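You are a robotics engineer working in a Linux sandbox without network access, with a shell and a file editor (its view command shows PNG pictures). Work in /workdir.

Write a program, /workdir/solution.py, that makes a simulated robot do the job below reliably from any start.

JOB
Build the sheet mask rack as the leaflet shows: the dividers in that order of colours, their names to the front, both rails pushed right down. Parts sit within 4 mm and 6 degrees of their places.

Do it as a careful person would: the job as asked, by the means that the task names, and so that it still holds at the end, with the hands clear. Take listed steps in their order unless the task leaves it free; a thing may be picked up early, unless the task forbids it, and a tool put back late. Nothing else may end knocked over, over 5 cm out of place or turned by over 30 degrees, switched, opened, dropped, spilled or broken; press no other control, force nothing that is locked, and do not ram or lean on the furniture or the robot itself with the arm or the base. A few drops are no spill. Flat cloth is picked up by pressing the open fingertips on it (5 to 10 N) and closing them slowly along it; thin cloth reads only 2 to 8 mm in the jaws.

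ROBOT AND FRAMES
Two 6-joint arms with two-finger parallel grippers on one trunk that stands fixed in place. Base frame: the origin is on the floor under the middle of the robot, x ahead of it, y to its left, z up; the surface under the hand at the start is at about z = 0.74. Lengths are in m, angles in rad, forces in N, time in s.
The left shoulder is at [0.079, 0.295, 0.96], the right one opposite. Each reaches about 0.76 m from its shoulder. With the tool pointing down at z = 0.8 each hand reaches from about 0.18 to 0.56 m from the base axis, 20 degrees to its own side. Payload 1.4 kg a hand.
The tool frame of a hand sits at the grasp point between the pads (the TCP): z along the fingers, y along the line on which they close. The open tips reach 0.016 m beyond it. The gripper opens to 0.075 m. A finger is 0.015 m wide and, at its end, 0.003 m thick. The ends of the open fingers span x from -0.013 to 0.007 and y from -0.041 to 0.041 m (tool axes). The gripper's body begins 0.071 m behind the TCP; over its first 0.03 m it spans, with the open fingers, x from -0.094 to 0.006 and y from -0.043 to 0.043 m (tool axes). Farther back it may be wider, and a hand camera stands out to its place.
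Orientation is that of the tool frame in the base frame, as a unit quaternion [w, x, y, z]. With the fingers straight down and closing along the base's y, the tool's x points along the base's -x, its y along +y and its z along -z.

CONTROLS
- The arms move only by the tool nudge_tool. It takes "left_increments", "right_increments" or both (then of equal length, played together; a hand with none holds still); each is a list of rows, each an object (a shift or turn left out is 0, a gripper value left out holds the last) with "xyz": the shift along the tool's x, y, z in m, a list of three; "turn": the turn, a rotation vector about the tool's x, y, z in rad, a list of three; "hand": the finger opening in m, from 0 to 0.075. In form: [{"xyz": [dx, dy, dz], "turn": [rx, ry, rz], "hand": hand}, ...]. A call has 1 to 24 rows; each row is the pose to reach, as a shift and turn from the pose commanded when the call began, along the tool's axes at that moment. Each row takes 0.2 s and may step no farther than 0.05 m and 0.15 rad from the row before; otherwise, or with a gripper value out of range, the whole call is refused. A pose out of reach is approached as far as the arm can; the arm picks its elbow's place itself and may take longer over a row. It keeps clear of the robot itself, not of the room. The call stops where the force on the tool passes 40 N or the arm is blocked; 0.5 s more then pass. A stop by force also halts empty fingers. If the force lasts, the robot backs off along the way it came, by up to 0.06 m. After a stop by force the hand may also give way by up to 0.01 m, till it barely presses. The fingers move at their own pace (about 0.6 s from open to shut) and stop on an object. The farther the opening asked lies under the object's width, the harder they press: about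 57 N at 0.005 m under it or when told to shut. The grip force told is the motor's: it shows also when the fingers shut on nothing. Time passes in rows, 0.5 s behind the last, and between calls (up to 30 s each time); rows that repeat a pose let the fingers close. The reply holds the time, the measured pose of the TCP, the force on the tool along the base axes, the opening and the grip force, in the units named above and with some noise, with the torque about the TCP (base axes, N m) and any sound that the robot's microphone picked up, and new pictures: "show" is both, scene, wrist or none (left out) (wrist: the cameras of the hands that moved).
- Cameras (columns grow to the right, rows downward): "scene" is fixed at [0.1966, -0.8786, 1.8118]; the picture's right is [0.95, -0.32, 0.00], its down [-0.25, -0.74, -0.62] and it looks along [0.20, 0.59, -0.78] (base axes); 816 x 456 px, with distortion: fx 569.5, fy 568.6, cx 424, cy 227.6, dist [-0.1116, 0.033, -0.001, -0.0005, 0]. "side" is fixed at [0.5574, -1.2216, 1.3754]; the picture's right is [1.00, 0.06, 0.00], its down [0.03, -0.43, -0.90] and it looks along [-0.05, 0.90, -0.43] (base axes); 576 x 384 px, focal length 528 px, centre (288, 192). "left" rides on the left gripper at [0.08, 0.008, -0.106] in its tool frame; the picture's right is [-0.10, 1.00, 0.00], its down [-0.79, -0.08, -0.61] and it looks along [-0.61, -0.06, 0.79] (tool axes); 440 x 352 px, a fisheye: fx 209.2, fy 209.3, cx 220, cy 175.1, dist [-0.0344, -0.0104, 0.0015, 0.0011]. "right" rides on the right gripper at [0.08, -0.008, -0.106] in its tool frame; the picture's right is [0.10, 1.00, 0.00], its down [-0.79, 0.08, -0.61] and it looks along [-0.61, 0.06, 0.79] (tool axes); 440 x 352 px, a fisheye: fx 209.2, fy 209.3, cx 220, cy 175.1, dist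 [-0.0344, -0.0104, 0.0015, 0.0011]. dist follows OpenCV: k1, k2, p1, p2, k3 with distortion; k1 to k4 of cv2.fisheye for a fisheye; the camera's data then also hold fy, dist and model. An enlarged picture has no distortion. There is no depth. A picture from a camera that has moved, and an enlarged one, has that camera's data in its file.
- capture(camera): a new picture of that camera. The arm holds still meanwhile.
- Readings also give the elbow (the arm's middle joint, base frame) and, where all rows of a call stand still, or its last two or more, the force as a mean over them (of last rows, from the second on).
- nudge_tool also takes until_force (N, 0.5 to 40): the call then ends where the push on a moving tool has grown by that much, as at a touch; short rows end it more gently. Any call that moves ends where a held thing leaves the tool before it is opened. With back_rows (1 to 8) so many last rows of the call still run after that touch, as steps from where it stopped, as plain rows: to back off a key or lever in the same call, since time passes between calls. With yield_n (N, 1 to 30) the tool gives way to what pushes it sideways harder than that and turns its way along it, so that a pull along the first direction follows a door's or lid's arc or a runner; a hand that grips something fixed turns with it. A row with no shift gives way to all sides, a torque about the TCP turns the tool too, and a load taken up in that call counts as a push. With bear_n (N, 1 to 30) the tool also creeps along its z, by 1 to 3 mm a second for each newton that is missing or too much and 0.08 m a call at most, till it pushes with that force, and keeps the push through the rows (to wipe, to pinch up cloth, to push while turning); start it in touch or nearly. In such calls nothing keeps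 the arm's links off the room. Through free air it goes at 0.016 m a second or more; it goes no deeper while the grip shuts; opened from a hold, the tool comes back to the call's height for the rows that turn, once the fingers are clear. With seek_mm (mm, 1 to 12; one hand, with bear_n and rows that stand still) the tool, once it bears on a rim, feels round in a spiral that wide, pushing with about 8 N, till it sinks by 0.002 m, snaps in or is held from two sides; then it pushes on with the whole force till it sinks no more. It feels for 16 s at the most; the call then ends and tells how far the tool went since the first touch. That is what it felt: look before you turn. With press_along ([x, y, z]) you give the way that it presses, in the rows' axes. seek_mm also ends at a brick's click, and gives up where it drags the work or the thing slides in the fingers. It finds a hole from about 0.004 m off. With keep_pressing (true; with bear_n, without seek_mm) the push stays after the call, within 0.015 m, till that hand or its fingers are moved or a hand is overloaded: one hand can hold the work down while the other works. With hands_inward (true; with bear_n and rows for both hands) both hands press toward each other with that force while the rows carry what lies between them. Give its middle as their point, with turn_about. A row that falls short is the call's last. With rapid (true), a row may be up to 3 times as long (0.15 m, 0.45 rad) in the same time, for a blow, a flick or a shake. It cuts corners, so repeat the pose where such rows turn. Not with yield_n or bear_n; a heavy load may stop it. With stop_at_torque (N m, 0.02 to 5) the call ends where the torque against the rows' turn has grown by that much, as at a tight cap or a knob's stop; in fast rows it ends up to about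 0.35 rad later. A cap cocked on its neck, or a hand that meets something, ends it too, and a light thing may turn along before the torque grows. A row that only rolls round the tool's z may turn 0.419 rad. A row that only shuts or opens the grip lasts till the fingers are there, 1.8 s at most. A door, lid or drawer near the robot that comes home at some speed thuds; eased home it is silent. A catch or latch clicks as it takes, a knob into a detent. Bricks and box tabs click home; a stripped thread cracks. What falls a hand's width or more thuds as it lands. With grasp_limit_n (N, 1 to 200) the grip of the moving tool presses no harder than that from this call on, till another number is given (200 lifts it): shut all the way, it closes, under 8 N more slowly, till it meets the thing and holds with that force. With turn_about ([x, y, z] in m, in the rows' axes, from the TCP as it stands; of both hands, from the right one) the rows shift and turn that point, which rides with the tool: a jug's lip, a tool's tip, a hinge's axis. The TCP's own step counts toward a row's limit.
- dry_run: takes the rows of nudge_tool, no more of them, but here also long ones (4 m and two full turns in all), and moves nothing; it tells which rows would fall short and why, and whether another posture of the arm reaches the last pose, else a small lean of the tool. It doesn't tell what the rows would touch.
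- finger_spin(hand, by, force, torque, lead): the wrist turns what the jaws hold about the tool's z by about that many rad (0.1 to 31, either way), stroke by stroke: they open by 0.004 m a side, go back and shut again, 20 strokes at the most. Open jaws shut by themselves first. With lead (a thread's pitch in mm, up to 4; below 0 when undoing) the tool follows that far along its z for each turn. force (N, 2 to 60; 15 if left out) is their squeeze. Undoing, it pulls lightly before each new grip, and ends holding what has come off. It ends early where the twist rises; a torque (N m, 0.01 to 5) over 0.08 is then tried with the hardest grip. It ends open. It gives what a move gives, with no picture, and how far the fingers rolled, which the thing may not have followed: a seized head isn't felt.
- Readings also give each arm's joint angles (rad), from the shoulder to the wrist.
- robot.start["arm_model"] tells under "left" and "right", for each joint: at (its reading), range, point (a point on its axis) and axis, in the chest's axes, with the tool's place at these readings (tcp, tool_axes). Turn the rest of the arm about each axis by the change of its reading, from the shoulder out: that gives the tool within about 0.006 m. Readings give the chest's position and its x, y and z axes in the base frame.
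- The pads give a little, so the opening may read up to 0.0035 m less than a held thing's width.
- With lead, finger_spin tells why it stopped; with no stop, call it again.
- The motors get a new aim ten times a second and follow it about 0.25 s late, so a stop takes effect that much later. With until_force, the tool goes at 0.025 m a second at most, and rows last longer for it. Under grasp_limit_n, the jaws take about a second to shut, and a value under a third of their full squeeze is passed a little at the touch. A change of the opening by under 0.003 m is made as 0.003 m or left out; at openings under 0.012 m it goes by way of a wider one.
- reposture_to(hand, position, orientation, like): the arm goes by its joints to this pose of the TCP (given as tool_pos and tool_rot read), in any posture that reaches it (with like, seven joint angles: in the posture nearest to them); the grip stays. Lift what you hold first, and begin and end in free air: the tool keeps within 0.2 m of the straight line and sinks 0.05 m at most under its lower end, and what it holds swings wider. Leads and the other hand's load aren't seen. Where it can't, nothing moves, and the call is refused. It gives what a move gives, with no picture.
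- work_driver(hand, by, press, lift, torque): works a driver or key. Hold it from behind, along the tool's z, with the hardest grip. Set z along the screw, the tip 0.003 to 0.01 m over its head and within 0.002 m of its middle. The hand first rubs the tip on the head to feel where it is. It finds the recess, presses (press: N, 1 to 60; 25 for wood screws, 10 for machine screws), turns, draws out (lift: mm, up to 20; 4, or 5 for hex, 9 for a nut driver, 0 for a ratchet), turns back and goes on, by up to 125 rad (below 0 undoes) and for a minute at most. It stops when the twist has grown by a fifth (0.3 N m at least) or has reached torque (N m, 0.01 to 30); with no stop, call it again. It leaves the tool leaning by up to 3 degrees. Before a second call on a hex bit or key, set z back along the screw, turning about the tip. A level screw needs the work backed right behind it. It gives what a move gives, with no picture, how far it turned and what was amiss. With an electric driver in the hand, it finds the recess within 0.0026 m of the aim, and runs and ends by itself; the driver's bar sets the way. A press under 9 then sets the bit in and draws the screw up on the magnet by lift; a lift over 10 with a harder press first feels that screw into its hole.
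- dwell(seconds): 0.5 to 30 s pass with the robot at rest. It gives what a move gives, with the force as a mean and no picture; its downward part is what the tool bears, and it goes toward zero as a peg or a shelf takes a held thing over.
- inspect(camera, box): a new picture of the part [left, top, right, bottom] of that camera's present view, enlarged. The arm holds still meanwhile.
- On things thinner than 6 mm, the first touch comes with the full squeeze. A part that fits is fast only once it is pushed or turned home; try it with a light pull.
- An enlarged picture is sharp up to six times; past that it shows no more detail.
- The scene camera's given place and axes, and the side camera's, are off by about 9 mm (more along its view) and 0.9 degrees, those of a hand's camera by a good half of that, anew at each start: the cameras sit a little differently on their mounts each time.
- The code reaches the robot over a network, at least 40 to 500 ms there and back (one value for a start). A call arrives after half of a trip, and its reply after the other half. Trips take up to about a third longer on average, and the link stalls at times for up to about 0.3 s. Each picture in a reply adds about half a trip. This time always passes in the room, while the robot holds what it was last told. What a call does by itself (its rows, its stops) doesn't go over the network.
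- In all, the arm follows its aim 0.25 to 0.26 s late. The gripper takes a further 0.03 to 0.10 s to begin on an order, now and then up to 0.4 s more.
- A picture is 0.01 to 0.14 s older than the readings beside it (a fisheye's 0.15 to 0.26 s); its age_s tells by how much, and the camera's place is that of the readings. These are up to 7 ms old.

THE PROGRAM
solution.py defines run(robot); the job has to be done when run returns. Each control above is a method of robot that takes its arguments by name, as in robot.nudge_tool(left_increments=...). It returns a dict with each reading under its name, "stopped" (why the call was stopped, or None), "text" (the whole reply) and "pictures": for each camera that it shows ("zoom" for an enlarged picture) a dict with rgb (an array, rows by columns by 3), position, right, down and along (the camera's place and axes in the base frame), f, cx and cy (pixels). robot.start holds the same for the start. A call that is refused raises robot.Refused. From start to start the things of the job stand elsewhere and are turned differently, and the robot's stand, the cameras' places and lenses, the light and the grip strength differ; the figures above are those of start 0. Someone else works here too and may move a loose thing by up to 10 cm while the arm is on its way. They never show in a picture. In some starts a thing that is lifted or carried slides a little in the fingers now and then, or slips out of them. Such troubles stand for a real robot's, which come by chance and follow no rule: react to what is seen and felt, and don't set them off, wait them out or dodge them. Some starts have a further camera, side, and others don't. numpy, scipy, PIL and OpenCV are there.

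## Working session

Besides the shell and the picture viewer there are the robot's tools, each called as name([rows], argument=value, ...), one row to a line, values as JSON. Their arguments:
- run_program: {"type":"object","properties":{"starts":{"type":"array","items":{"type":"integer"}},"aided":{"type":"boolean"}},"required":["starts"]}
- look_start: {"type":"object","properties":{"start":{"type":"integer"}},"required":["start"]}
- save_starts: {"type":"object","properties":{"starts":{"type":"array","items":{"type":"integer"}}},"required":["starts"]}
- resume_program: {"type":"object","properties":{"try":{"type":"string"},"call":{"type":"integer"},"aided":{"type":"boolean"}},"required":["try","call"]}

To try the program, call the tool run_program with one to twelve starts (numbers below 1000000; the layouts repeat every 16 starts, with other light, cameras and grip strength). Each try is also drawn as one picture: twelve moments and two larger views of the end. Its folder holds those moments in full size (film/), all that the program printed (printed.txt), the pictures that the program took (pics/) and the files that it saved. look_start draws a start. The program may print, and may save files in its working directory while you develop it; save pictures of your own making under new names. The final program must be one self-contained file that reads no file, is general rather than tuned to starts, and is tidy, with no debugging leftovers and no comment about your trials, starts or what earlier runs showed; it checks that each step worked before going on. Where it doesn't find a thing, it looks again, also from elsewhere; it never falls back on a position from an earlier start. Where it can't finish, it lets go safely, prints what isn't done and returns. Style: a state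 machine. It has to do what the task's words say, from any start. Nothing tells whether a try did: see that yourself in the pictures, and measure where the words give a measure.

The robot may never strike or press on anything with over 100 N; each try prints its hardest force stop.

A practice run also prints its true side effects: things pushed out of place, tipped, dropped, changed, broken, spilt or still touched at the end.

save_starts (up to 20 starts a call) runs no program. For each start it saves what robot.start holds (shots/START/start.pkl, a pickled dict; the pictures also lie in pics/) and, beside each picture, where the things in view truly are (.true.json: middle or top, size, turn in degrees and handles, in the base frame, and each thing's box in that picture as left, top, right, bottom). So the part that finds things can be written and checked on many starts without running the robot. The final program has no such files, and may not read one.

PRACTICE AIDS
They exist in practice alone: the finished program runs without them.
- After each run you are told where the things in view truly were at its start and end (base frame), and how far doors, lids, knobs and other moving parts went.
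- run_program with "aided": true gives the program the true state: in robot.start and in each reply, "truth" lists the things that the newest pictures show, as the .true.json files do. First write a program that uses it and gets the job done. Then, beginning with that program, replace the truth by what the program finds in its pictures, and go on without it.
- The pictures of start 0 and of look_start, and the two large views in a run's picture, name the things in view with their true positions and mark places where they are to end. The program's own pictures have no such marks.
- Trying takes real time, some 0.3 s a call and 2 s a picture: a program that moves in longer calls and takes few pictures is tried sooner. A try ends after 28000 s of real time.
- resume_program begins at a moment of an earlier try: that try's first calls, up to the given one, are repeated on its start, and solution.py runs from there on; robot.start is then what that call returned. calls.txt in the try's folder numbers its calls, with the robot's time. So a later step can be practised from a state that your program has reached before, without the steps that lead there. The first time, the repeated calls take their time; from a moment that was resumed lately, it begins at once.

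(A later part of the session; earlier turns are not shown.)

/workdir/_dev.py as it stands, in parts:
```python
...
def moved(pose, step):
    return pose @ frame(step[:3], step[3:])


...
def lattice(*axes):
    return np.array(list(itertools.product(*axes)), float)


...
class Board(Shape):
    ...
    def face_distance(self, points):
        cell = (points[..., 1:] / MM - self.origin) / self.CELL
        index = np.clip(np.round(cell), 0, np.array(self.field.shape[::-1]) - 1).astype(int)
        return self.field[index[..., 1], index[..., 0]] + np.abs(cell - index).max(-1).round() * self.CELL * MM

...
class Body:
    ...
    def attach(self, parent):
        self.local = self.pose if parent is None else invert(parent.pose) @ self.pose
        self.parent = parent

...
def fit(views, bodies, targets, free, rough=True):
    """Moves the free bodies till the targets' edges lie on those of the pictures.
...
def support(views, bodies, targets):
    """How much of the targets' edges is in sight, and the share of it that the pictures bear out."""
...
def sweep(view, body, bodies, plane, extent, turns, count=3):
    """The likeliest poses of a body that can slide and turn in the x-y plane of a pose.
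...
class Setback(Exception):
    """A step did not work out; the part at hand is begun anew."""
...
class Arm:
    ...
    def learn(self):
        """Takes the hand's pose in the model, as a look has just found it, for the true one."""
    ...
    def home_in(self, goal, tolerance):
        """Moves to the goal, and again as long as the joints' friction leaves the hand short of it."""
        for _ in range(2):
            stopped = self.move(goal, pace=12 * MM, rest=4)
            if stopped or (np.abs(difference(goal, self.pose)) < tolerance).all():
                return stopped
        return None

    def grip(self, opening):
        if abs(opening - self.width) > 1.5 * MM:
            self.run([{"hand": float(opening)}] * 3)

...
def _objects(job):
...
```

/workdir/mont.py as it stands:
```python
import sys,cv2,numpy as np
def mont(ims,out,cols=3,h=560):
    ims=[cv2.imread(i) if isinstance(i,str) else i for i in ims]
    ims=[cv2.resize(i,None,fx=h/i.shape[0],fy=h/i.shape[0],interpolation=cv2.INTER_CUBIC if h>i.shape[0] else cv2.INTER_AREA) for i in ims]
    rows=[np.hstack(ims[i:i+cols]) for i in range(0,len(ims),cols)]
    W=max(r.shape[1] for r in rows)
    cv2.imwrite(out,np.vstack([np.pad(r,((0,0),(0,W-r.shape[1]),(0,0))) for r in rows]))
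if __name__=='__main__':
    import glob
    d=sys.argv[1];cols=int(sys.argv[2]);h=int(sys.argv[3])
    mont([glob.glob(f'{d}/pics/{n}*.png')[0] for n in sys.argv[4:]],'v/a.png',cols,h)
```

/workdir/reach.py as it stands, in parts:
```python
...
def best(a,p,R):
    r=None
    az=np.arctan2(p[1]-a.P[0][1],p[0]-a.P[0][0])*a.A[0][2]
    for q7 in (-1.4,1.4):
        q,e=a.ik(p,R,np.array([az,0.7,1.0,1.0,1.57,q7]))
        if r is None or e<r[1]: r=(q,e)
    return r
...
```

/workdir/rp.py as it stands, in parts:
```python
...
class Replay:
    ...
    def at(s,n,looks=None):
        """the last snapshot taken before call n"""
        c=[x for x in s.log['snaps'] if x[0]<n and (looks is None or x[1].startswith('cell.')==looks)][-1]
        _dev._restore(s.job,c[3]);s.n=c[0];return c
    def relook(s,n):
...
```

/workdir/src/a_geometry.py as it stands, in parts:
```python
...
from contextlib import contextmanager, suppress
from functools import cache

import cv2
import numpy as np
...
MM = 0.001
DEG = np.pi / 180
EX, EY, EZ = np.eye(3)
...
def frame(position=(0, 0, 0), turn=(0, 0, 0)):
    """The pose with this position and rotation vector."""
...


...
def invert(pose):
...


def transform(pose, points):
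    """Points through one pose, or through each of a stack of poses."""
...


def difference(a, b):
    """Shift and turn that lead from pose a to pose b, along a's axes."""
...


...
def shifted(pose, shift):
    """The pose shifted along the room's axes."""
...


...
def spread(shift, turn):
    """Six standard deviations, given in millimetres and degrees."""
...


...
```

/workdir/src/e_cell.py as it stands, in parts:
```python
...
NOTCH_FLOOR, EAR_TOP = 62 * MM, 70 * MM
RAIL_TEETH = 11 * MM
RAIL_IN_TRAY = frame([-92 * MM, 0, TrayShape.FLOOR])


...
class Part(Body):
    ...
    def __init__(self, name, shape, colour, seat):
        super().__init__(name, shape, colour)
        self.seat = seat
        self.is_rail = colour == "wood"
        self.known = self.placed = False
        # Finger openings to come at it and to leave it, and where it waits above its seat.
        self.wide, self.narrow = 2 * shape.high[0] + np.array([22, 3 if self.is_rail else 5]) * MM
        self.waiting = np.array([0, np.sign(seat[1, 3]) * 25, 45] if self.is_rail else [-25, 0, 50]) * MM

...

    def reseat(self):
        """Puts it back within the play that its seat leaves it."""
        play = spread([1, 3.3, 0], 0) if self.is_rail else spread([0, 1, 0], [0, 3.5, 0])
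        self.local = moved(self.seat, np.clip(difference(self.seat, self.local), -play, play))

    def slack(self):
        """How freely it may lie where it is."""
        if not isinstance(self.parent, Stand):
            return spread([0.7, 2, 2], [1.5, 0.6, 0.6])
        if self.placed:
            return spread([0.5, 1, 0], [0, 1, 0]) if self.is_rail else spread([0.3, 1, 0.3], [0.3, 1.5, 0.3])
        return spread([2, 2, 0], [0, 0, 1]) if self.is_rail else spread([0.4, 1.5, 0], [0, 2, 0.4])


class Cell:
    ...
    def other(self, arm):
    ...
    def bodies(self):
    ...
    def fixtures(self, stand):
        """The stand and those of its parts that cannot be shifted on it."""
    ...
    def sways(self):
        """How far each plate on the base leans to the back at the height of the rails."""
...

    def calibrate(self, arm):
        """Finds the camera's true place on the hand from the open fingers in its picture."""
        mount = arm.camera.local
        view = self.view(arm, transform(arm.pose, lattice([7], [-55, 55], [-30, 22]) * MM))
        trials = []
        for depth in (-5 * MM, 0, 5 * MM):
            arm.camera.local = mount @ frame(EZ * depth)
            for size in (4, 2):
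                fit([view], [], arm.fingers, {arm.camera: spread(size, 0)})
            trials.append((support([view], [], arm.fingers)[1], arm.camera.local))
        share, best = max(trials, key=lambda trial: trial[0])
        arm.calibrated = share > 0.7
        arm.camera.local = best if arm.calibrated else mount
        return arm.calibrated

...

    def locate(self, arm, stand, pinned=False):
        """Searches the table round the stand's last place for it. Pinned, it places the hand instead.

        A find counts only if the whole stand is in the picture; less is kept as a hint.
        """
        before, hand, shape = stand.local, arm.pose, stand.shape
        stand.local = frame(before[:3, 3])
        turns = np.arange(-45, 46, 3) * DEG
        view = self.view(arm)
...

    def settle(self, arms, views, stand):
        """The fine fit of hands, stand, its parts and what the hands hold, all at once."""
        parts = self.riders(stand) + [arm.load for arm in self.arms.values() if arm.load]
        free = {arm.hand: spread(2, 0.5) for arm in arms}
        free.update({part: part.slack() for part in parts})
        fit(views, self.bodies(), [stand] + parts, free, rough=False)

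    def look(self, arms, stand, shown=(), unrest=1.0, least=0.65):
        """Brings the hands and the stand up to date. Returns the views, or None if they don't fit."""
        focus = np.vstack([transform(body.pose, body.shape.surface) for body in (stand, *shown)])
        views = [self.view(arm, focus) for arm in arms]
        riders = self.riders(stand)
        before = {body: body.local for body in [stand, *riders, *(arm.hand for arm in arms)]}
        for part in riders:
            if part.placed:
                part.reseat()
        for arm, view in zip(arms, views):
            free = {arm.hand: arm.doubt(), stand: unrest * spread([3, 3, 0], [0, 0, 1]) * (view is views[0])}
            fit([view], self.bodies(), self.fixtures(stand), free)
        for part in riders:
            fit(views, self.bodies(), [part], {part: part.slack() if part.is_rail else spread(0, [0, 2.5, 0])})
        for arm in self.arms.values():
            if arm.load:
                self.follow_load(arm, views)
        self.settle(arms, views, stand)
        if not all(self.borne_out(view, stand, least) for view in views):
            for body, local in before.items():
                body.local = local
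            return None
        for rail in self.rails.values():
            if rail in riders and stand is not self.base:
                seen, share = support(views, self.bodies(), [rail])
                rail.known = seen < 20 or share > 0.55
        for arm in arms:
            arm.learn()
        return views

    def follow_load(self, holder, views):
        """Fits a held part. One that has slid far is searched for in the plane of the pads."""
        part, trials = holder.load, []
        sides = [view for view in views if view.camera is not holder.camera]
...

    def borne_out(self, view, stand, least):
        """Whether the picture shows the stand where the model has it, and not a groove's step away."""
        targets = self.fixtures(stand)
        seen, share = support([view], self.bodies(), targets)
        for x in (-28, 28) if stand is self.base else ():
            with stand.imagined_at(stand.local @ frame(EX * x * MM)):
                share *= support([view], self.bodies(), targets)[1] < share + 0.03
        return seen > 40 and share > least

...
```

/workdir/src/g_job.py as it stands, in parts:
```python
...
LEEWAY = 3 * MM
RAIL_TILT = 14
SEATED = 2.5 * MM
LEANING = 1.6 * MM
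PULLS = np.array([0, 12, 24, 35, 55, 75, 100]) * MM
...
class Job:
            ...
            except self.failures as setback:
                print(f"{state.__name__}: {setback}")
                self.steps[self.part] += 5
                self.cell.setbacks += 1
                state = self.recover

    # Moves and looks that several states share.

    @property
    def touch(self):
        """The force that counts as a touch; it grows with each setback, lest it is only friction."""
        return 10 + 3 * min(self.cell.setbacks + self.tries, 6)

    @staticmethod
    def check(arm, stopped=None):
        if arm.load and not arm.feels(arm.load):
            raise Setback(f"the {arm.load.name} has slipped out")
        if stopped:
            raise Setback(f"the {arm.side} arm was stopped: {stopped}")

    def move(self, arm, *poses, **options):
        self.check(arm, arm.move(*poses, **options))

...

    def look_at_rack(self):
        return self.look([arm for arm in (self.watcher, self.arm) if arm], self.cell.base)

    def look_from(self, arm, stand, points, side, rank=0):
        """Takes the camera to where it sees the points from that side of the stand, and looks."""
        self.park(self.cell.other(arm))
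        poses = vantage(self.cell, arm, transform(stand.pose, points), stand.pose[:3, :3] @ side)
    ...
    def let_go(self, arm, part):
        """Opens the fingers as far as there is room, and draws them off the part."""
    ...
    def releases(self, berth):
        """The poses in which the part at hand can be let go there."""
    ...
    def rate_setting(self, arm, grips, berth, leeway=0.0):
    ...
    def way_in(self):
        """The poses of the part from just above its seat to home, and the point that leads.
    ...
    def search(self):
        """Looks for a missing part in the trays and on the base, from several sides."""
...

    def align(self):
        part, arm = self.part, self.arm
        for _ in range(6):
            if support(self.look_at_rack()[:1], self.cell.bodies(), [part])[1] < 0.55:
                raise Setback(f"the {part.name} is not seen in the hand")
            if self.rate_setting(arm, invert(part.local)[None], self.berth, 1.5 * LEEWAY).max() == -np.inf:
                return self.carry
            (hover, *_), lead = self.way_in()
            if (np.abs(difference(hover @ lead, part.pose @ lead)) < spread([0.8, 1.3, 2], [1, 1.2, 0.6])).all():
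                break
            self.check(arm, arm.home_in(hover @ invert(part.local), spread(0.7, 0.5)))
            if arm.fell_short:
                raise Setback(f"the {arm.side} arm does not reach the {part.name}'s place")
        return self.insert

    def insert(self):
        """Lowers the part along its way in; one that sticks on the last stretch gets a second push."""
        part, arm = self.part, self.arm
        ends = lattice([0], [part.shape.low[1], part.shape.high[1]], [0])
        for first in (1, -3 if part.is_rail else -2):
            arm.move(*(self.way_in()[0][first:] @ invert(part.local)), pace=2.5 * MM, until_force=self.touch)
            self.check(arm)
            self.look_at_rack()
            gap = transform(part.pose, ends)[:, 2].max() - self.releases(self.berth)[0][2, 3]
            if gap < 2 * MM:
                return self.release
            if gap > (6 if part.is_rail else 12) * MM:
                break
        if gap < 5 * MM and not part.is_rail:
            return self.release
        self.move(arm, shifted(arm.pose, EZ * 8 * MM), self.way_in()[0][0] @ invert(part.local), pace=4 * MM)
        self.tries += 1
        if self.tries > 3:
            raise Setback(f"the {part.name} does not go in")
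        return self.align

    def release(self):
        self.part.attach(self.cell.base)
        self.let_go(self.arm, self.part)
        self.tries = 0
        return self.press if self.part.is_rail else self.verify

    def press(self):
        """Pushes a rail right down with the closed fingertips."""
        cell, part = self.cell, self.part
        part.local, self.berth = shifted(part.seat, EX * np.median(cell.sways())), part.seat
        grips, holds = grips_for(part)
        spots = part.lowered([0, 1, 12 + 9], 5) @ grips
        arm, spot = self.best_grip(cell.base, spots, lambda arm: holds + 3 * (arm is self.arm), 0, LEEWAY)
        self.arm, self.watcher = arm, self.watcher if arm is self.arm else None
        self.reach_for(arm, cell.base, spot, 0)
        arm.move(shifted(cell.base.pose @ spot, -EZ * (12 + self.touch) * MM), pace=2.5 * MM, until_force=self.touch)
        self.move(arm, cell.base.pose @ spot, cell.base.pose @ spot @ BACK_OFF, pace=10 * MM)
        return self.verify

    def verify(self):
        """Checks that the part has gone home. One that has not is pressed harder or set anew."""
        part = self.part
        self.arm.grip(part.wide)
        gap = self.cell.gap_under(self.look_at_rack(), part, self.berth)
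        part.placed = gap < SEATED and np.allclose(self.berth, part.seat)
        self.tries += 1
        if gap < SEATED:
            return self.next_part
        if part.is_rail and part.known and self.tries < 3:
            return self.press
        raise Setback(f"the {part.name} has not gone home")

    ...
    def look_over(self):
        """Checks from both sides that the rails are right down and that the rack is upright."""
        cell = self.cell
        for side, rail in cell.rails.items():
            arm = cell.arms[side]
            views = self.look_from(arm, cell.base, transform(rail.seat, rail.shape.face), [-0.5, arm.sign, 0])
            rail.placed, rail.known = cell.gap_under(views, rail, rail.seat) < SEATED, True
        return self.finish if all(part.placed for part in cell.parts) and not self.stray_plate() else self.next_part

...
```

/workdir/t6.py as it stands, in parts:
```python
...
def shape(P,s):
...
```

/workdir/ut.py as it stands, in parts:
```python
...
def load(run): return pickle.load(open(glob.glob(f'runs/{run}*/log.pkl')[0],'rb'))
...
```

```bash
cd /workdir && python3 tr.py 017_start6 tray grooved notched | awk '$1<385' | head -20; python3 - <<'E'
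def sub(f,a,b,n=1):
    s=open(f).read(); assert s.count(a)==n,(f,a,s.count(a)); open(f,'w').write(s.replace(a,b))
s=open('src/e_cell.py').read()
i,j=s.index('    def settle(self'),s.index('    def borne_out(')
s=s[:i]+'''    def settle(self, arms, views, stand):
        """The fine fit of hands, stand, its parts and what the hands hold, all at once."""
        parts = self.riders(stand) + [arm.load for arm in arms if arm.load]
        free = {arm.hand: spread(2, 0.5) for arm in arms}
        free.update({part: part.slack() for part in parts})
        fit(views, self.bodies(), [stand] + parts, free, rough=False)

    def place_hand(self, arm, view, stand, doubt, unrest):
        """Fits a hand against a stand; if much stays unmatched, once more with a wider search."""
        before, targets, trials = (arm.pose, stand.local), self.fixtures(stand), []
        for freedom, handicap in ((doubt, 0), (np.hypot(doubt, spread(6, 1)), 0.04)):
            arm.hand.local, stand.local = before
            fit([view], self.bodies(), targets, {arm.hand: freedom, stand: unrest})
            trials.append((support([view], self.bodies(), targets)[1] - handicap, arm.pose, stand.local))
            if trials[0][0] > 0.88:
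                break
        _, arm.hand.local, stand.local = max(trials, key=itemgetter(0))

    def look(self, arms, stand, shown=(), unrest=1.0, least=0.65):
        """Brings the hands and the stand up to date. Returns the views, or None if they don't fit."""
        focus = np.vstack([transform(body.pose, body.shape.surface) for body in (stand, *shown)])
        views = {arm: self.view(arm, focus) for arm in arms}
        riders, holders = self.riders(stand), [arm for arm in arms if arm.load]
        before = {body: body.local for body in [stand, *riders, *(arm.hand for arm in arms), *(arm.load for arm in holders)]}
        for part in riders:
            if part.placed:
                part.reseat()
        unrest = unrest * spread([3, 3, 0], [0, 0, 1])
        surest, *others = sorted(arms, key=lambda arm: arm.doubt()[0])
        self.place_hand(surest, views[surest], stand, surest.doubt(), unrest)
        for arm in others:
            self.place_hand(arm, views[arm], stand, np.hypot(arm.doubt(), unrest / 2), 0 * unrest)
        views = list(views.values())
        for part in riders:
            fit(views, self.bodies(), [part], {part: part.slack() if part.is_rail else spread(0, [0, 2.5, 0])})
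        for arm in holders:
            fit(views, self.bodies(), [arm.load], {arm.load: arm.load.slack() * [1, 3, 3, 2, 1, 1]})
        self.settle(arms, views, stand)
        if len(views) > 1 and any(self.follow_slide(arm, views, spread(0, 0)) for arm in holders):
            self.settle(arms, views, stand)
        if not all(self.borne_out(view, stand, least) for view in views):
            for body, local in before.items():
                body.local = local
            return None
        for rail in self.rails.values():
            if rail in riders and stand is not self.base:
                seen, share = support(views, self.bodies(), [rail])
                rail.known = seen < 20 or share > 0.55
        for arm in arms:
            arm.learn()
        return views

    def follow_slide(self, holder, views, doubt):
        """Searches the plane of the pads for a held part that is not seen in its place.

        Only a plainly better match between the pads counts. Returns whether there was one.
        """
        part, hand = holder.load, holder.pose
        share = support(views, self.bodies(), [part])[1]
        if share > 0.72:
            return False
        trials = [(max(share + 0.12, 0.75), hand, part.local)]
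        side = next(view for view in views if view.camera is not holder.camera)
        facing = np.sign(transform(invert(hand), side.camera.pose[:3, 3])[1])
        face = hand @ frame(EY * facing * part.shape.high[0], EX * np.pi / 2)
        for pose in sweep(side, part, self.bodies(), face, (0.04, 0.04), np.arange(-60, 61, 3) * DEG):
            holder.hand.local, part.local = hand, invert(hand) @ pose
            fit(views, self.bodies(), [part], {holder.hand: doubt, part: part.slack()})
            if part.shape.face_distance(transform(invert(part.local), EZ * 8 * MM)) < 6 * MM:
                trials.append((support(views, self.bodies(), [part])[1], holder.pose, part.local))
        _, holder.hand.local, part.local = best = max(trials, key=itemgetter(0))
        return best is not trials[0]

    def look_at_load(self, holder):
        """Finds what one hand holds with the other hand's camera."""
        part, watcher = holder.load, self.other(holder)
        view = self.view(watcher, transform(part.pose, part.shape.surface * 1.3))
        hand, local, doubt = holder.pose, part.local, np.hypot(holder.doubt(), watcher.doubt())
        fit([view], self.bodies(), [part], {holder.hand: doubt, part: part.slack()})
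        share, fitted = support([view], self.bodies(), [part])[1], (holder.pose, part.local)
        if share < 0.72:
            holder.hand.local, part.local = hand, local
            if self.follow_slide(holder, [view], doubt):
                return True
        if share > 0.6:
            holder.hand.local, part.local = fitted
        return share > 0.6

'''+s[j:]
s=s.replace('key=lambda trial: trial[0]','key=itemgetter(0)').replace('return seen > 40 and','return seen > 25 and')
open('src/e_cell.py','w').write(s)
sub('src/a_geometry.py','from functools import cache\n','from functools import cache\nfrom operator import itemgetter\n')
# job
sub('src/g_job.py','''    def look_at_rack(self):
        return self.look([arm for arm in (self.watcher, self.arm) if arm], self.cell.base)
''','''    def look_at_rack(self):
        return self.look([arm for arm in (self.watcher, self.arm) if arm], self.cell.base)

    def sees_part(self, views):
        return support(views, self.cell.bodies(), [self.part])[1] > 0.62
''')
s=open('src/g_job.py').read()
i,j=s.index('    def align(self'),s.index('    def press(')
s=s[:i]+'''    def align(self):
        part, arm = self.part, self.arm
        tolerance = spread([1.3, 0.7, 2] if part.is_rail else [0.8, 1.3, 2], [1, 1.2, 0.6])
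        for _ in range(6):
            if not self.sees_part(self.look_at_rack()):
                raise Setback(f"the {part.name} is not seen in the hand")
            if self.rate_setting(arm, invert(part.local)[None], self.berth, 1.5 * LEEWAY).max() == -np.inf:
                return self.carry
            (hover, *_), lead = self.way_in()
            miss = np.abs(difference(hover @ lead, part.pose @ lead))
            if (miss < tolerance).all():
                break
            if miss[3:].max() > 15 * DEG:
                return self.approach
            self.check(arm, arm.home_in(hover @ invert(part.local), spread(0.7, 0.5)))
            if arm.fell_short:
                raise Setback(f"the {arm.side} arm does not reach the {part.name}'s place")
        return self.insert

    def insert(self):
        """Lowers the part along its way in; one that sticks on the last stretch gets a second push."""
        base, part, arm = self.cell.base, self.part, self.arm
        ends = lattice([0], [part.shape.low[1], part.shape.high[1]], [0])
        start = invert(base.pose) @ arm.pose
        for first in (1, -3 if part.is_rail else -2):
            arm.move(*(self.way_in()[0][first:] @ invert(part.local)), pace=2.5 * MM, until_force=self.touch)
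            self.check(arm)
            seen = self.sees_part(self.look_at_rack())
            gap = transform(part.pose, ends)[:, 2].max() - self.releases(self.berth)[0][2, 3] if seen else np.inf
            if not 2 * MM < gap < (6 if part.is_rail else 12) * MM:
                break
        if -8 * MM < gap < (2 * MM if part.is_rail else part.play):
            return self.release
        self.move(arm, shifted(arm.pose, EZ * 8 * MM), base.pose @ start, pace=4 * MM)
        self.tries += 1
        if self.tries > 3:
            raise Setback(f"the {part.name} does not go in")
        return self.align

    def release(self):
        """Lets go. A seated plate is tipped to the back of its play, so that all stand alike for the rails."""
        base, part, arm = self.cell.base, self.part, self.arm
        part.attach(base)
        if not part.is_rail and self.berth is part.seat:
            arm.load = None
            arm.grip(part.narrow)
            push = arm.width / 2 - part.shape.high[0] + MOST_SWAY * (arm.pose[2, 3] - part.pose[2, 3])
            self.move(arm, shifted(arm.pose, push * base.pose[:3, 0]), pace=3 * MM, rest=2)
        self.let_go(arm, part)
        self.tries = 0
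        return self.press if part.is_rail else self.verify

'''+s[j:]
s=s.replace('SEATED = 2.5 * MM\n','').replace('gap < SEATED and np.allclose(self.berth, part.seat)','gap < part.play and self.berth is part.seat').replace('if gap < SEATED:','if gap < part.play:').replace('rail.seat) < SEATED','rail.seat) < rail.play')
open('src/g_job.py','w').write(s)
sub('src/e_cell.py','''        self.waiting = np.array''','''        self.play = (2.5 if self.is_rail else 5) * MM
        self.waiting = np.array''')
sub('src/e_cell.py','''        # Finger openings to come at it and to leave it, and where it waits above its seat.
''','''        # Finger openings to come at it and to leave it, how high it may seem to stand when it is home,
        # and where it waits above its seat.
''')
sub('src/e_cell.py','RAIL_TEETH = 11 * MM\n','RAIL_TEETH = 11 * MM\nMOST_SWAY = 3.6 * DEG\n')
sub('src/e_cell.py','spread([0, 1, 0], [0, 3.5, 0])','spread([0, 1, 0], EY * MOST_SWAY / DEG)')
E
grep -n "SEATED\|berth" src/g_job.py | cut -c1-150
```

```text
1 nudge_t t5 grooved base [499, -116, 751, -89, 0]
1 nudge_t t5 notched rail0 [387, 185, 755, -11, 0]
1 nudge_t t5 notched rail1 [384, -362, 755, -10, 0]
1 nudge_t t5 right file tray [475, -377, 750, -100, 0]
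1 nudge_t t5 left file tray [477, 167, 750, -101, 0]
32 nudge_t t59 notched rail1 [335, -354, 755, -9, 0]
32 nudge_t t59 right file tray [425, -368, 750, -99, 0]
33 nudge_t t61 notched rail1 [329, -352, 755, -9, 0]
33 nudge_t t61 right file tray [419, -367, 750, -99, 0]
46 nudge_t t81 grooved base [496, -115, 751, -89, 0]
47 nudge_t t83 grooved base [483, -116, 751, -89, 0]
304 nudge_t t572 notched rail0 [358, 191, 755, -11, 0]
304 nudge_t t572 left file tray [448, 174, 750, -101, 0]
305 nudge_t t574 notched rail0 [349, 193, 755, -11, 0]
305 nudge_t t574 left file tray [438, 175, 750, -101, 0]
19:        self.part = self.arm = self.watcher = self.grasp = self.handover = self.berth = self.way = None
183:    def berths(self):
188:    def releases(self, berth):
193:        return [base @ berth]
195:    def rate_setting(self, arm, grips, berth, leeway=0.0):
197:                         for pose in self.releases(berth)])
213:        return [base @ self.berth @ corner @ frame([0, self.way * y * MM, z * MM], -EX * self.way * tilt * DEG) @ invert(corner)
288:                return [holds + self.rate_setting(arm, grips, berth).max(0) for berth in self.berths()]
324:        for self.berth in self.berths():
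325:            if self.rate_setting(arm, grip[None], self.berth, LEEWAY).max() > -np.inf:
327:            taking = holds + self.rate_setting(cell.other(arm), grips, self.berth, LEEWAY / 2).max(0)
389:        turn = int(self.rate_setting(arm, grip[None], self.berth, LEEWAY).argmax())
391:        goal = self.releases(self.berth)[turn] @ grip
408:            if self.rate_setting(arm, invert(part.local)[None], self.berth, 1.5 * LEEWAY).max() == -np.inf:
430:            gap = transform(part.pose, ends)[:, 2].max() - self.releases(self.berth)[0][2, 3] if seen else np.inf
445:        if not part.is_rail and self.berth is part.seat:
457:        part.local, self.berth = shifted(part.seat, EX * np.median(cell.sways())), part.seat
471:        gap = self.cell.gap_under(self.look_at_rack(), part, self.berth)
472:        part.placed = gap < part.play and self.berth is part.seat
```

```bash
cd /workdir && python3 - <<'E'
def sub(f,a,b,n=1):
    s=open(f).read(); assert s.count(a)==n,(f,a,s.count(a)); open(f,'w').write(s.replace(a,b))
sub('src/g_job.py','if not part.is_rail and self.berth is part.seat:','if not part.is_rail and self.for_good:')
sub('src/g_job.py','gap < part.play and self.berth is part.seat','gap < part.play and self.for_good')
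sub('src/g_job.py','''    @staticmethod
    def check(''','''    @property
    def for_good(self):
        """Whether the part at hand is bound for its own seat."""
        return np.allclose(self.berth, self.part.seat)

    @staticmethod
    def check(''')
E
cat > regress.py <<'E'
"""python3 regress.py RUN [from to]: replays every look with the present code; prints weak or wrong ones"""
import sys,rp,time
from rp import *
R=Replay(sys.argv[1]);lo,hi=(int(sys.argv[2]),int(sys.argv[3])) if len(sys.argv)>2 else (0,1e9)
errs=[];t0=time.time();cnt=0;sh=[]
for a in R.log['snaps']:
    if a[1] not in('cell.look','cell.look_at_load') or not lo<=a[0]<=hi: continue
    R.at(a[0]+1,True);c=R.cell;p=R.job.part;L={x.load:x.load.local for x in c.arms.values() if x.load}
    name,res,views=R.relook(a[0]+1);n=R.n;cnt+=1;msg=''
    bad=not res
    for b,l in L.items():
        d=difference(l,b.local)/spread(1,1);s=support(views,c.bodies(),[b])[1];msg+=' load %.0f/%.0f s%.2f'%(np.linalg.norm(d[:3]),np.linalg.norm(d[3:]),s)
        bad|=np.abs(d).max()>5 or s<.78
    if name=='cell.look':
        stand=rp._dev._objects(R.job)[a[2][0][1][1]]
        for v in views:
            s=support([v],c.bodies(),c.fixtures(stand));msg+=' [%s %.0f %.2f]'%(v.camera.name[0],*s);bad|=s[1]<.8;sh.append(s[1])
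        T=[t for k in range(a[0]+1,n+1) for t in R.log['calls'][k][2].get('truth') or []]
        B=[t for t in T if t['name']=='grooved base'];P=[t for t in T if p and(t['name']==p.name or p.is_rail and 'rail' in t['name'])]
        if B and P and stand is c.base and p.known and (p.parent is c.base or p in L and len(views)>1):
            tb=frame([*B[0]['centre'][:2],B[0]['centre'][2]-.0115],EZ*np.radians(B[0]['yaw']+90))
            m=transform(invert(c.base.pose)@p.pose,(p.shape.low+p.shape.high)/2)
            e=min((m-transform(invert(tb),t['centre']) for t in P),key=np.linalg.norm)/MM
            errs.append(e);msg+=' err %s'%e.round(1);bad|=np.abs(e).max()>3
    if bad: print(n,name[5:],'ok' if res else 'FAIL',p and p.name[:9],msg,flush=True)
errs=np.array(errs);print(cnt,'looks %.1fs each; mean share %.3f;'%((time.time()-t0)/cnt,np.mean(sh)),len(errs),'median',np.median(errs,0).round(1),'p90',np.percentile(np.abs(errs),90,axis=0).round(1))
E
export OMP_NUM_THREADS=1 OPENBLAS_NUM_THREADS=1; (python3 regress.py 017_start1 0 412 > /tmp/r1.txt 2>&1 & sleep 2; python3 regress.py 017_start6 > /tmp/r2.txt 2>&1; wait); cat /tmp/r1.txt /tmp/r2.txt
```

```text
57 look ok back plat  [l 354 0.88] [r 671 0.93] err [-0.7  1.5  3.4]
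367 look ok left rail  load 1/1 s0.95 [l 413 0.80] [r 482 0.87] err [ 3.1 -0.2 -1.6]
90 looks 0.8s each; mean share 0.930; 58 median [ 0.3  0.4 -0.3] p90 [1.2 1.3 2.6]
66 look ok back plat  load 4/1 s0.65 [l 207 0.89] [r 498 0.99] err [ 1.   0.2 -3.9]
70 look ok back plat  load 4/1 s0.71 [l 218 0.90] [r 477 0.95] err [ 1.   0.5 -1.2]
108 look ok back plat  load 8/1 s0.94 [l 333 0.98] [r 407 0.96] err [ 1.5 -0.7 -0.7]
112 look ok back plat  load 10/0 s0.94 [l 341 0.99] [r 406 0.96] err [ 1.5 -1.6 -0.7]
115 look ok back plat  load 11/0 s0.91 [l 339 0.95] [r 444 0.97] err [ 0.7 -1.2 -1.1]
138 look_at_load ok olive div  load 1/5 s0.94
156 look ok olive div  load 12/1 s0.91 [l 494 0.94] [r 530 0.93] err [ 1.1 -0.7 -1. ]
160 look ok olive div  load 11/0 s0.91 [l 492 0.94] [r 524 0.93] err [ 1.9 -0.5 -0.6]
164 look ok olive div  load 9/0 s0.89 [l 481 0.97] [r 507 0.93] err [ 1.2 -0.4 -0.6]
168 look ok olive div  load 11/0 s0.93 [l 488 0.96] [r 521 0.92] err [ 1.2 -0.2 -1. ]
172 look ok olive div  load 11/0 s0.90 [l 486 0.97] [r 507 0.93] err [ 1.7  0.1 -0.9]
176 look ok olive div  load 10/0 s0.89 [l 470 0.96] [r 540 0.91] err [ 1.2 -0.9 -1. ]
179 look ok olive div  load 11/0 s0.90 [l 471 0.97] [r 540 0.91] err [ 0.6 -0.1 -0.9]
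204 look ok cucumber   load 19/1 s0.93 [l 357 0.93] [r 529 0.94] err [ 1.7 -0.2 -0.2]
430 look ok left rail  load 17/1 s0.66 [r 383 0.90] [l 496 0.85] err [ 17.7 -13.2 -54. ]
439 look ok left rail  load 0/0 s0.00 [r 730 0.94]
441 look ok left rail  load 0/0 s0.00 [r 196 0.96]
448 look ok left rail  load 60/53 s0.87 [r 496 0.89] [l 332 0.68] err [19.5  5.3 20.4]
458 look ok left rail  load 0/0 s0.00 [r 690 0.94]
460 look ok left rail  load 0/0 s0.00 [r 197 0.95]
537 look ok right rai  [r 677 0.82] err [-3.7  0.3 -1. ]
652 look ok None  [r 493 0.79]
165 looks 0.8s each; mean share 0.930; 74 median [ 1.  -0.3 -0.7] p90 [2.2 0.9 1.5]
```

```bash
cd /workdir && grep -E "^\s*(6[4-9]|7[0-9]) " runs/017_start6/trace.txt | cut -c1-200; python3 rp.py 017_start6 66 537
```

```text
 64 t121 cpu28 ALIGN back plate right y-1 z97 h-1 l-0
      66 look ok base 2.1/1.6 Rhand 3.4/1.8 Lhand 11.7/3.3 load 3.9/1.4 [l 207 0.88] (128 0.56) [r 497 0.99] (66 0.79) off [-190.18   -2.11   47.16   -0.99   -2.45   -0.3 ]
      70 look ok base 2.3/0.0 Rhand 1.8/0.4 Lhand 3.1/0.2 load 3.7/1.1 [l 218 0.90] (135 0.62) [r 478 0.95] (66 0.88) off [-166.99    3.86   27.96    3.32    0.82   -0.55]
      74 look ok base 1.0/0.1 Rhand 2.2/0.2 Lhand 10.6/1.2 load 2.4/1.0 [l 220 0.86] (138 0.86) [r 479 0.96] (66 0.94) off [-170.32    0.45   23.57    2.58    0.97    0.24]
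      77 look ok base 0.8/0.0 Rhand 0.7/0.3 Lhand 6.5/0.9 load 1.9/0.4 [l 211 0.90] (138 0.93) [r 485 0.93] (65 0.95) off [-167.91    1.97   21.68    3.04    0.01   -0.14]
 77 t134 cpu32 INSERT back plate right y+0 z97 h-1 l+0
66 cell.look True
537 cell.look True
```

View /workdir/v/a.png

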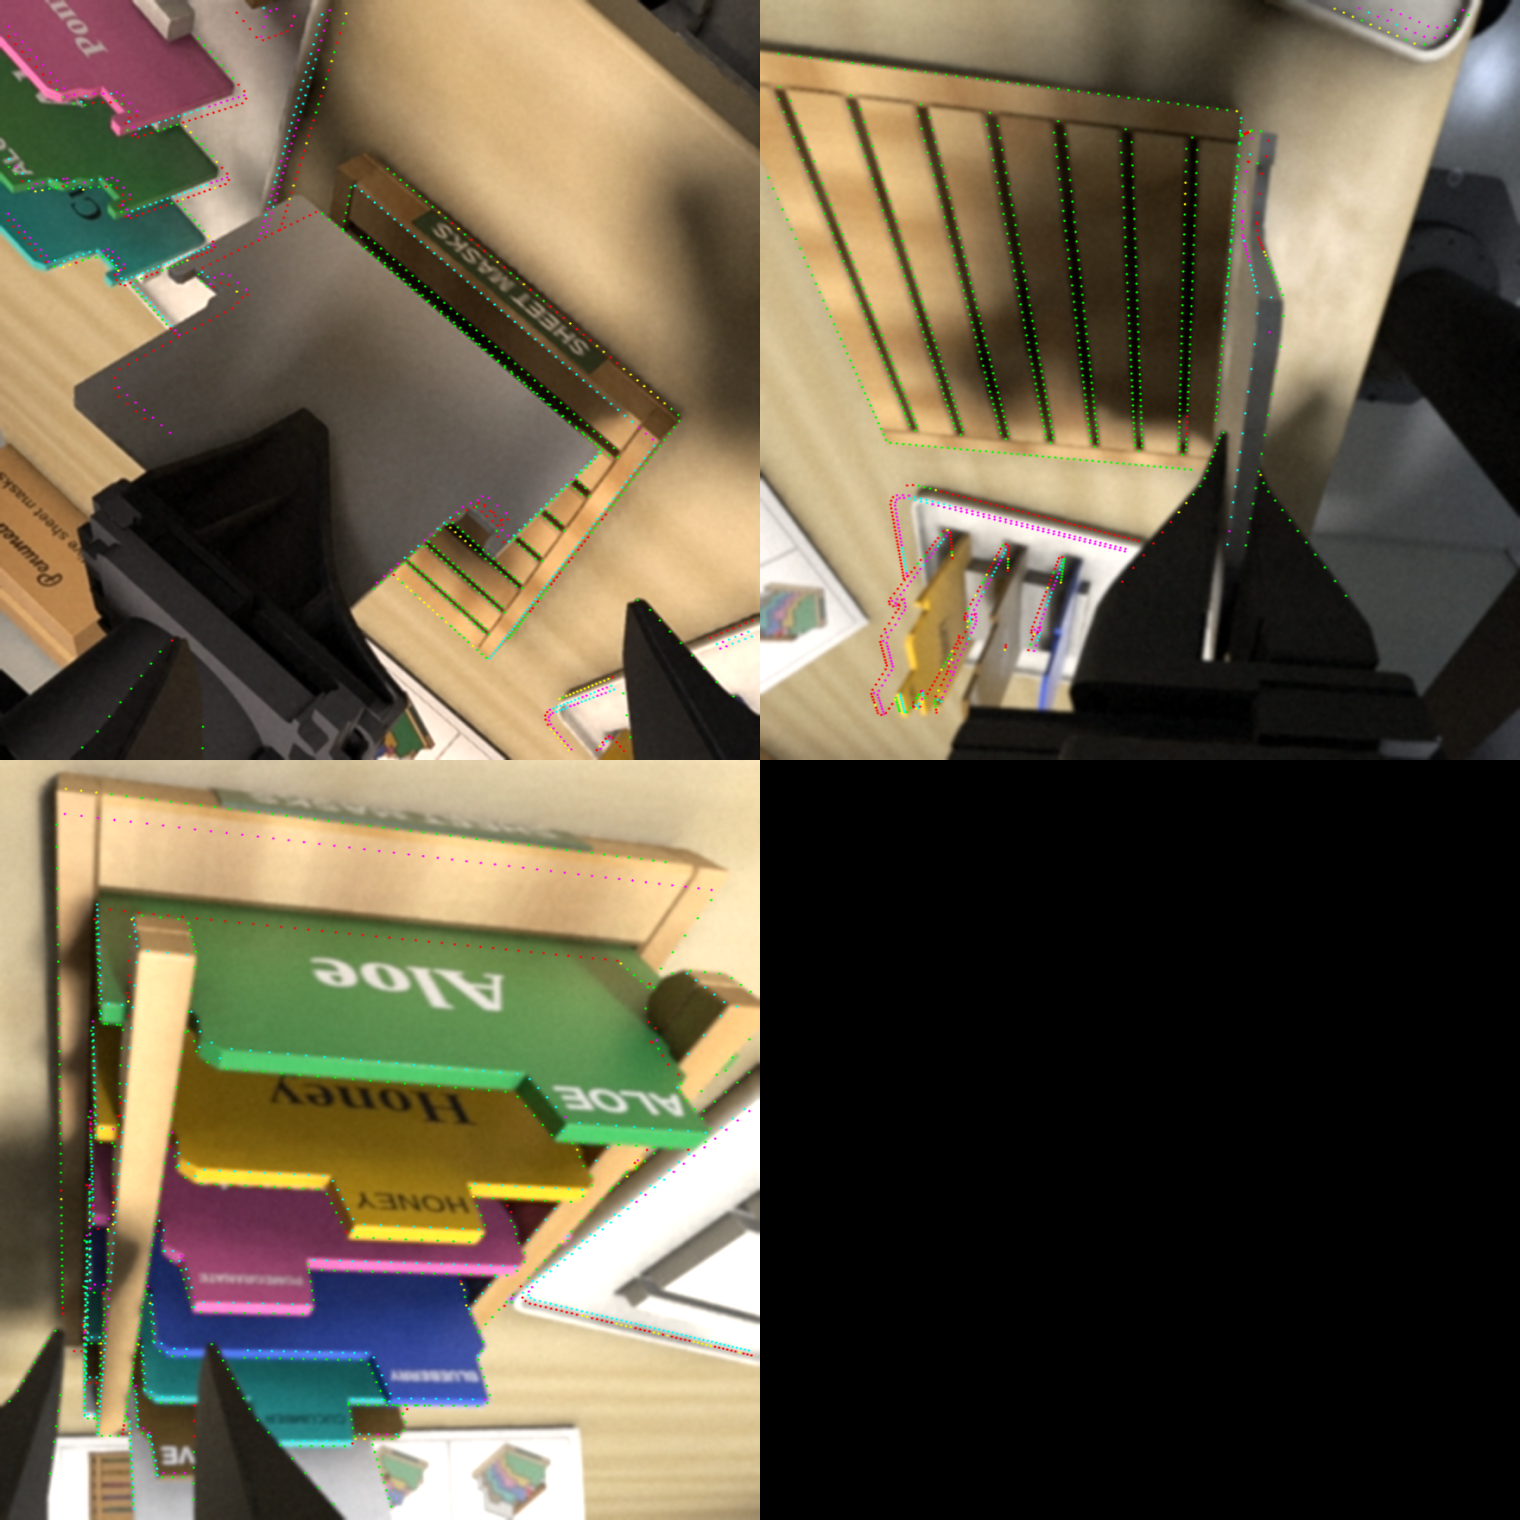

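```bash
cd /workdir && python3 - <<'E'
def sub(f,a,b,n=1):
    s=open(f).read(); assert s.count(a)==n,(f,a,s.count(a)); open(f,'w').write(s.replace(a,b))
open('src/b_shapes.py','a').write('''

def places_of(*bodies):
    return {body: body.local for body in bodies}


def restore(places):
    for body, local in places.items():
        body.local = local


def keep_best(trials):
    """Restores the places of the best of these (score, places) pairs and returns its score."""
    score, places = max(trials, key=itemgetter(0))
    restore(places)
    return score
''')
s=open('src/e_cell.py').read()
i,j=s.index('    def calibrate(self'),s.index('    def locate(')
s=s[:i]+'''    def share(self, views, targets):
        return support(views, self.bodies(), targets)[1]

    def calibrate(self, arm):
        """Finds the camera's true place on the hand from the open fingers in its picture."""
        mount = arm.camera.local
        view = self.view(arm, transform(arm.pose, lattice([7], [-55, 55], [-30, 22]) * MM))
        trials = [(0.7, places_of(arm.camera))]
        for depth in (-5 * MM, 0, 5 * MM):
            arm.camera.local = mount @ frame(EZ * depth)
            for size in (4, 2):
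                fit([view], [], arm.fingers, {arm.camera: spread(size, 0)})
            trials.append((support([view], [], arm.fingers)[1], places_of(arm.camera)))
        arm.calibrated = keep_best(trials) > 0.7
        return arm.calibrated

    def best_of(self, stand, poses, arm, view):
        """Fits the stand from each of the poses and keeps the best. Returns that fit's support."""
        hand, trials, targets = arm.pose, [], self.fixtures(stand)
        for pose in poses:
            arm.hand.local, stand.local = hand, pose
            fit([view], self.bodies(), targets, {arm.hand: arm.doubt(), stand: spread([6, 6, 0], [0, 0, 2])})
            seen, share = support([view], self.bodies(), targets)
            trials.append((share * min(seen / 40, 1), places_of(stand, arm.hand)))
        return keep_best(trials)

'''+s[j:]
i,j=s.index('    def place_hand(self'),s.index('    def borne_out(')
s=s[:i]+'''    def place_hands(self, views, stand, unrest):
        """Fits each hand against the stand; if much stays unmatched, once more with a wider search.

        A hand that holds something goes first, so that its load is a landmark for the other.
        """
        targets = self.fixtures(stand)
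        for count, arm in enumerate(sorted(views, key=lambda arm: arm.load is None)):
            doubt = np.hypot(arm.doubt(), count * unrest / 2)
            start, trials = places_of(arm.hand, stand), []
            for freedom, handicap in ((doubt, 0), (np.hypot(doubt, spread(6, 1)), 0.04)):
                restore(start)
                fit([views[arm]], self.bodies(), targets, {arm.hand: freedom, stand: unrest * (count == 0)})
                trials.append((self.share([views[arm]], targets) - handicap, places_of(arm.hand, stand)))
                if keep_best(trials) > 0.86:
                    break
            targets = targets + [arm.load] * bool(arm.load)

    def look(self, arms, stand, shown=(), unrest=1.0, least=0.65):
        """Brings the hands and the stand up to date. Returns the views, or None if they don't fit."""
        focus = np.vstack([transform(body.pose, body.shape.surface) for body in (stand, *shown)])
        views = [self.view(arm, focus) for arm in arms]
        riders, holders = self.riders(stand), [arm for arm in arms if arm.load]
        before, trials = places_of(stand, *riders, *(arm.hand for arm in arms), *(arm.load for arm in holders)), []
        for lean in self.likely_leans(stand):
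            restore(before)
            for part in riders:
                part.reseat(lean)
            self.place_hands(dict(zip(arms, views)), stand, unrest * spread([3, 3, 0], [0, 0, 1]))
            trials.append((self.share(views, self.fixtures(stand)), places_of(*before)))
        keep_best(trials)
        for part in riders:
            fit(views, self.bodies(), [part], {part: part.slack() if part.is_rail else spread(0, [0, 2.5, 0])})
        for arm in holders:
            fit(views, self.bodies(), [arm.load], {arm.load: arm.load.slack() * [1, 3, 3, 2, 1, 1]})
        self.settle(arms, views, stand)
        if len(views) > 1 and any(self.follow_slide(arm, views, spread(0, 0)) for arm in holders):
            self.settle(arms, views, stand)
        if not all(self.borne_out(view, stand, least) for view in views):
            restore(before)
            return None
        for rail in self.rails.values():
            if rail in riders and stand is not self.base:
                seen, share = support(views, self.bodies(), [rail])
                rail.known = seen < 20 or share > 0.55
        for arm in arms:
            arm.learn()
        return views

    def likely_leans(self, stand):
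        """None for the plates as they were; a full rack may also have swayed as a whole."""
        if stand is not self.base or not all(plate.placed for plate in self.plates):
            return [None]
        was = np.median(self.sways()) / EAR_TOP
        return [None] + [lean for lean in (-MOST_SWAY, 0, MOST_SWAY) if abs(lean - was) > MOST_SWAY / 3]

    def follow_slide(self, holder, views, doubt):
        """Searches the plane of the pads for a held part that is not seen in its place.

        Only a plainly better match between the pads counts. Returns whether there was one.
        """
        part, hand = holder.load, holder.pose
        share = self.share(views, [part])
        if share > 0.72:
            return False
        trials = [(max(share + 0.12, 0.75), places_of(holder.hand, part))]
        side = next(view for view in views if view.camera is not holder.camera)
        facing = np.sign(transform(invert(hand), side.camera.pose[:3, 3])[1])
        face = hand @ frame(EY * facing * part.shape.high[0], EX * np.pi / 2)
        for pose in sweep(side, part, self.bodies(), face, (0.04, 0.04), np.arange(-60, 61, 3) * DEG):
            holder.hand.local, part.local = hand, invert(hand) @ pose
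            fit(views, self.bodies(), [part], {holder.hand: doubt, part: part.slack()})
            if part.shape.face_distance(transform(invert(part.local), EZ * 8 * MM)) < 6 * MM:
                trials.append((self.share(views, [part]), places_of(holder.hand, part)))
        return keep_best(trials) > trials[0][0]

    def look_at_load(self, holder):
        """Finds what one hand holds with the other hand's camera."""
        part, watcher = holder.load, self.other(holder)
        view = self.view(watcher, transform(part.pose, part.shape.surface * 1.3))
        before, doubt = places_of(holder.hand, part), np.hypot(holder.doubt(), watcher.doubt())
        fit([view], self.bodies(), [part], {holder.hand: doubt, part: part.slack()})
        share, fitted = self.share([view], [part]), places_of(*before)
        restore(before)
        if share < 0.72 and self.follow_slide(holder, [view], doubt):
            return True
        return keep_best([(0.6, before), (share, fitted)]) > 0.6

'''+s[j:]
import re
s=re.sub(r'support\((\[view\]|views), self\.bodies\(\), ([^()]+?)\)\[1\]',r'self.share(\1, \2)',s)
s=s.replace('return self.share(views, targets)\n\n    def calibrate','return support(views, self.bodies(), targets)[1]\n\n    def calibrate')
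i,j=s.index('    def reseat(self'),s.index('    def slack(')
s=s[:i]+'''    def reseat(self, lean=None):
        """Keeps a placed part within the play of its seat; given a lean, as the rack would stand then."""
        if self.placed:
            play = spread([1, 3.3, 0], 0) if self.is_rail else spread([0, 1, 0], EY * MOST_SWAY / DEG)
            step = np.clip(difference(self.seat, self.local), -play, play)
            if lean is not None:
                step[1 if self.is_rail else 4] = -lean * NOTCH_FLOOR if self.is_rail else lean
            self.local = moved(self.seat, step)

'''+s[j:]
s=s.replace('play = spread([1, 3.3, 0], 0)','play = spread([1, 4, 0], 0)')
open('src/e_cell.py','w').write(s)
sub('src/g_job.py','return support(views, self.cell.bodies(), [self.part])[1] > 0.62','return self.cell.share(views, [self.part]) > 0.6')
sub('src/g_job.py','LEANING = 1.6 * MM','LEANING = 2 * MM')
E
grep -n "self.share\|support(" src/e_cell.py | cut -c1-150 | head -30
export OMP_NUM_THREADS=1 OPENBLAS_NUM_THREADS=1; (python3 regress.py 017_start1 0 412 > /tmp/r1.txt 2>&1 & sleep 2; python3 regress.py 017_start6 > /tmp/r2.txt 2>&1; wait); cat /tmp/r1.txt; grep -v "olive div" /tmp/r2.txt
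```

```text
120:        return support(views, self.bodies(), targets)[1]
131:            trials.append((support([view], [], arm.fingers)[1], places_of(arm.camera)))
141:            seen, share = support([view], self.bodies(), targets)
186:                scores[i, j] = self.colour_share([view], plate, 68 * MM) * self.share([view], [plate])
195:            plates[i].known = self.share([view], [plates[i]]) > 0.55
211:                rail.known = support([view], others, [rail])[1] > 0.7
246:                trials.append((self.share([views[arm]], targets) - handicap, places_of(arm.hand, stand)))
262:            trials.append((self.share(views, self.fixtures(stand)), places_of(*before)))
276:                seen, share = support(views, self.bodies(), [rail])
295:        share = self.share(views, [part])
306:                trials.append((self.share(views, [part]), places_of(holder.hand, part)))
315:        share, fitted = self.share([view], [part]), places_of(*before)
324:        seen, share = support([view], self.bodies(), targets)
327:                share *= self.share([view], targets) < share + 0.03
336:        part.known = self.share(views, [part]) > 0.6
57 look ok back plat  [l 354 0.88] [r 671 0.93] err [-0.7  1.5  3.4]
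90 looks 1.2s each; mean share 0.929; 58 median [ 0.3  0.4 -0.3] p90 [1.3 1.2 2. ]
108 look ok back plat  load 8/1 s0.94 [l 333 0.98] [r 407 0.96] err [ 1.5 -0.7 -0.7]
112 look ok back plat  load 10/0 s0.94 [l 341 0.99] [r 407 0.96] err [ 1.6 -1.6 -0.8]
115 look ok back plat  load 11/0 s0.90 [l 340 0.95] [r 444 0.97] err [ 0.7 -1.2 -1.1]
204 look ok cucumber   load 19/1 s0.93 [l 356 0.94] [r 527 0.94] err [ 1.6 -0.2 -0.1]
430 look ok left rail  load 14/1 s0.65 [r 385 0.91] [l 482 0.93] err [ 21.3 -10.9 -44.3]
439 look ok left rail  load 0/0 s0.00 [r 730 0.94]
441 look ok left rail  load 0/0 s0.00 [r 196 0.96]
448 look ok left rail  load 60/53 s0.87 [r 497 0.89] [l 333 0.67] err [19.8  5.2 20.3]
458 look ok left rail  load 0/0 s0.00 [r 690 0.94]
460 look ok left rail  load 0/0 s0.00 [r 197 0.95]
652 look ok None  [r 493 0.79]
165 looks 1.4s each; mean share 0.928; 74 median [ 0.9 -0.2 -0.6] p90 [2.1 4.2 1.5]
```

```bash
cd /workdir && grep "olive div" /tmp/r2.txt; export OMP_NUM_THREADS=1 OPENBLAS_NUM_THREADS=1; python3 rp.py 017_start6 160 652
```

```text
138 look_at_load ok olive div  load 1/5 s0.94
156 look ok olive div  load 2/0 s0.86 [l 476 0.81] [r 525 0.94] err [ 1.   9.8 -0.5]
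160 look ok olive div  load 1/0 s0.88 [l 473 0.80] [r 523 0.94] err [ 1.9  9.8 -0.3]
164 look ok olive div  load 2/0 s0.86 [l 460 0.82] [r 506 0.94] err [ 1.4  9.3 -0.9]
168 look ok olive div  load 2/0 s0.87 [l 469 0.82] [r 521 0.93] err [ 1.2 10.3 -0.8]
172 look ok olive div  load 3/0 s0.85 [l 463 0.83] [r 506 0.94] err [ 1.8 10.3 -1. ]
176 look ok olive div  load 10/0 s0.89 [l 470 0.96] [r 540 0.91] err [ 1.2 -0.9 -1.1]
179 look ok olive div  load 2/0 s0.86 [l 460 0.81] [r 539 0.91] err [ 0.8 10.3 -0.6]
160 cell.look True
652 cell.look True
```

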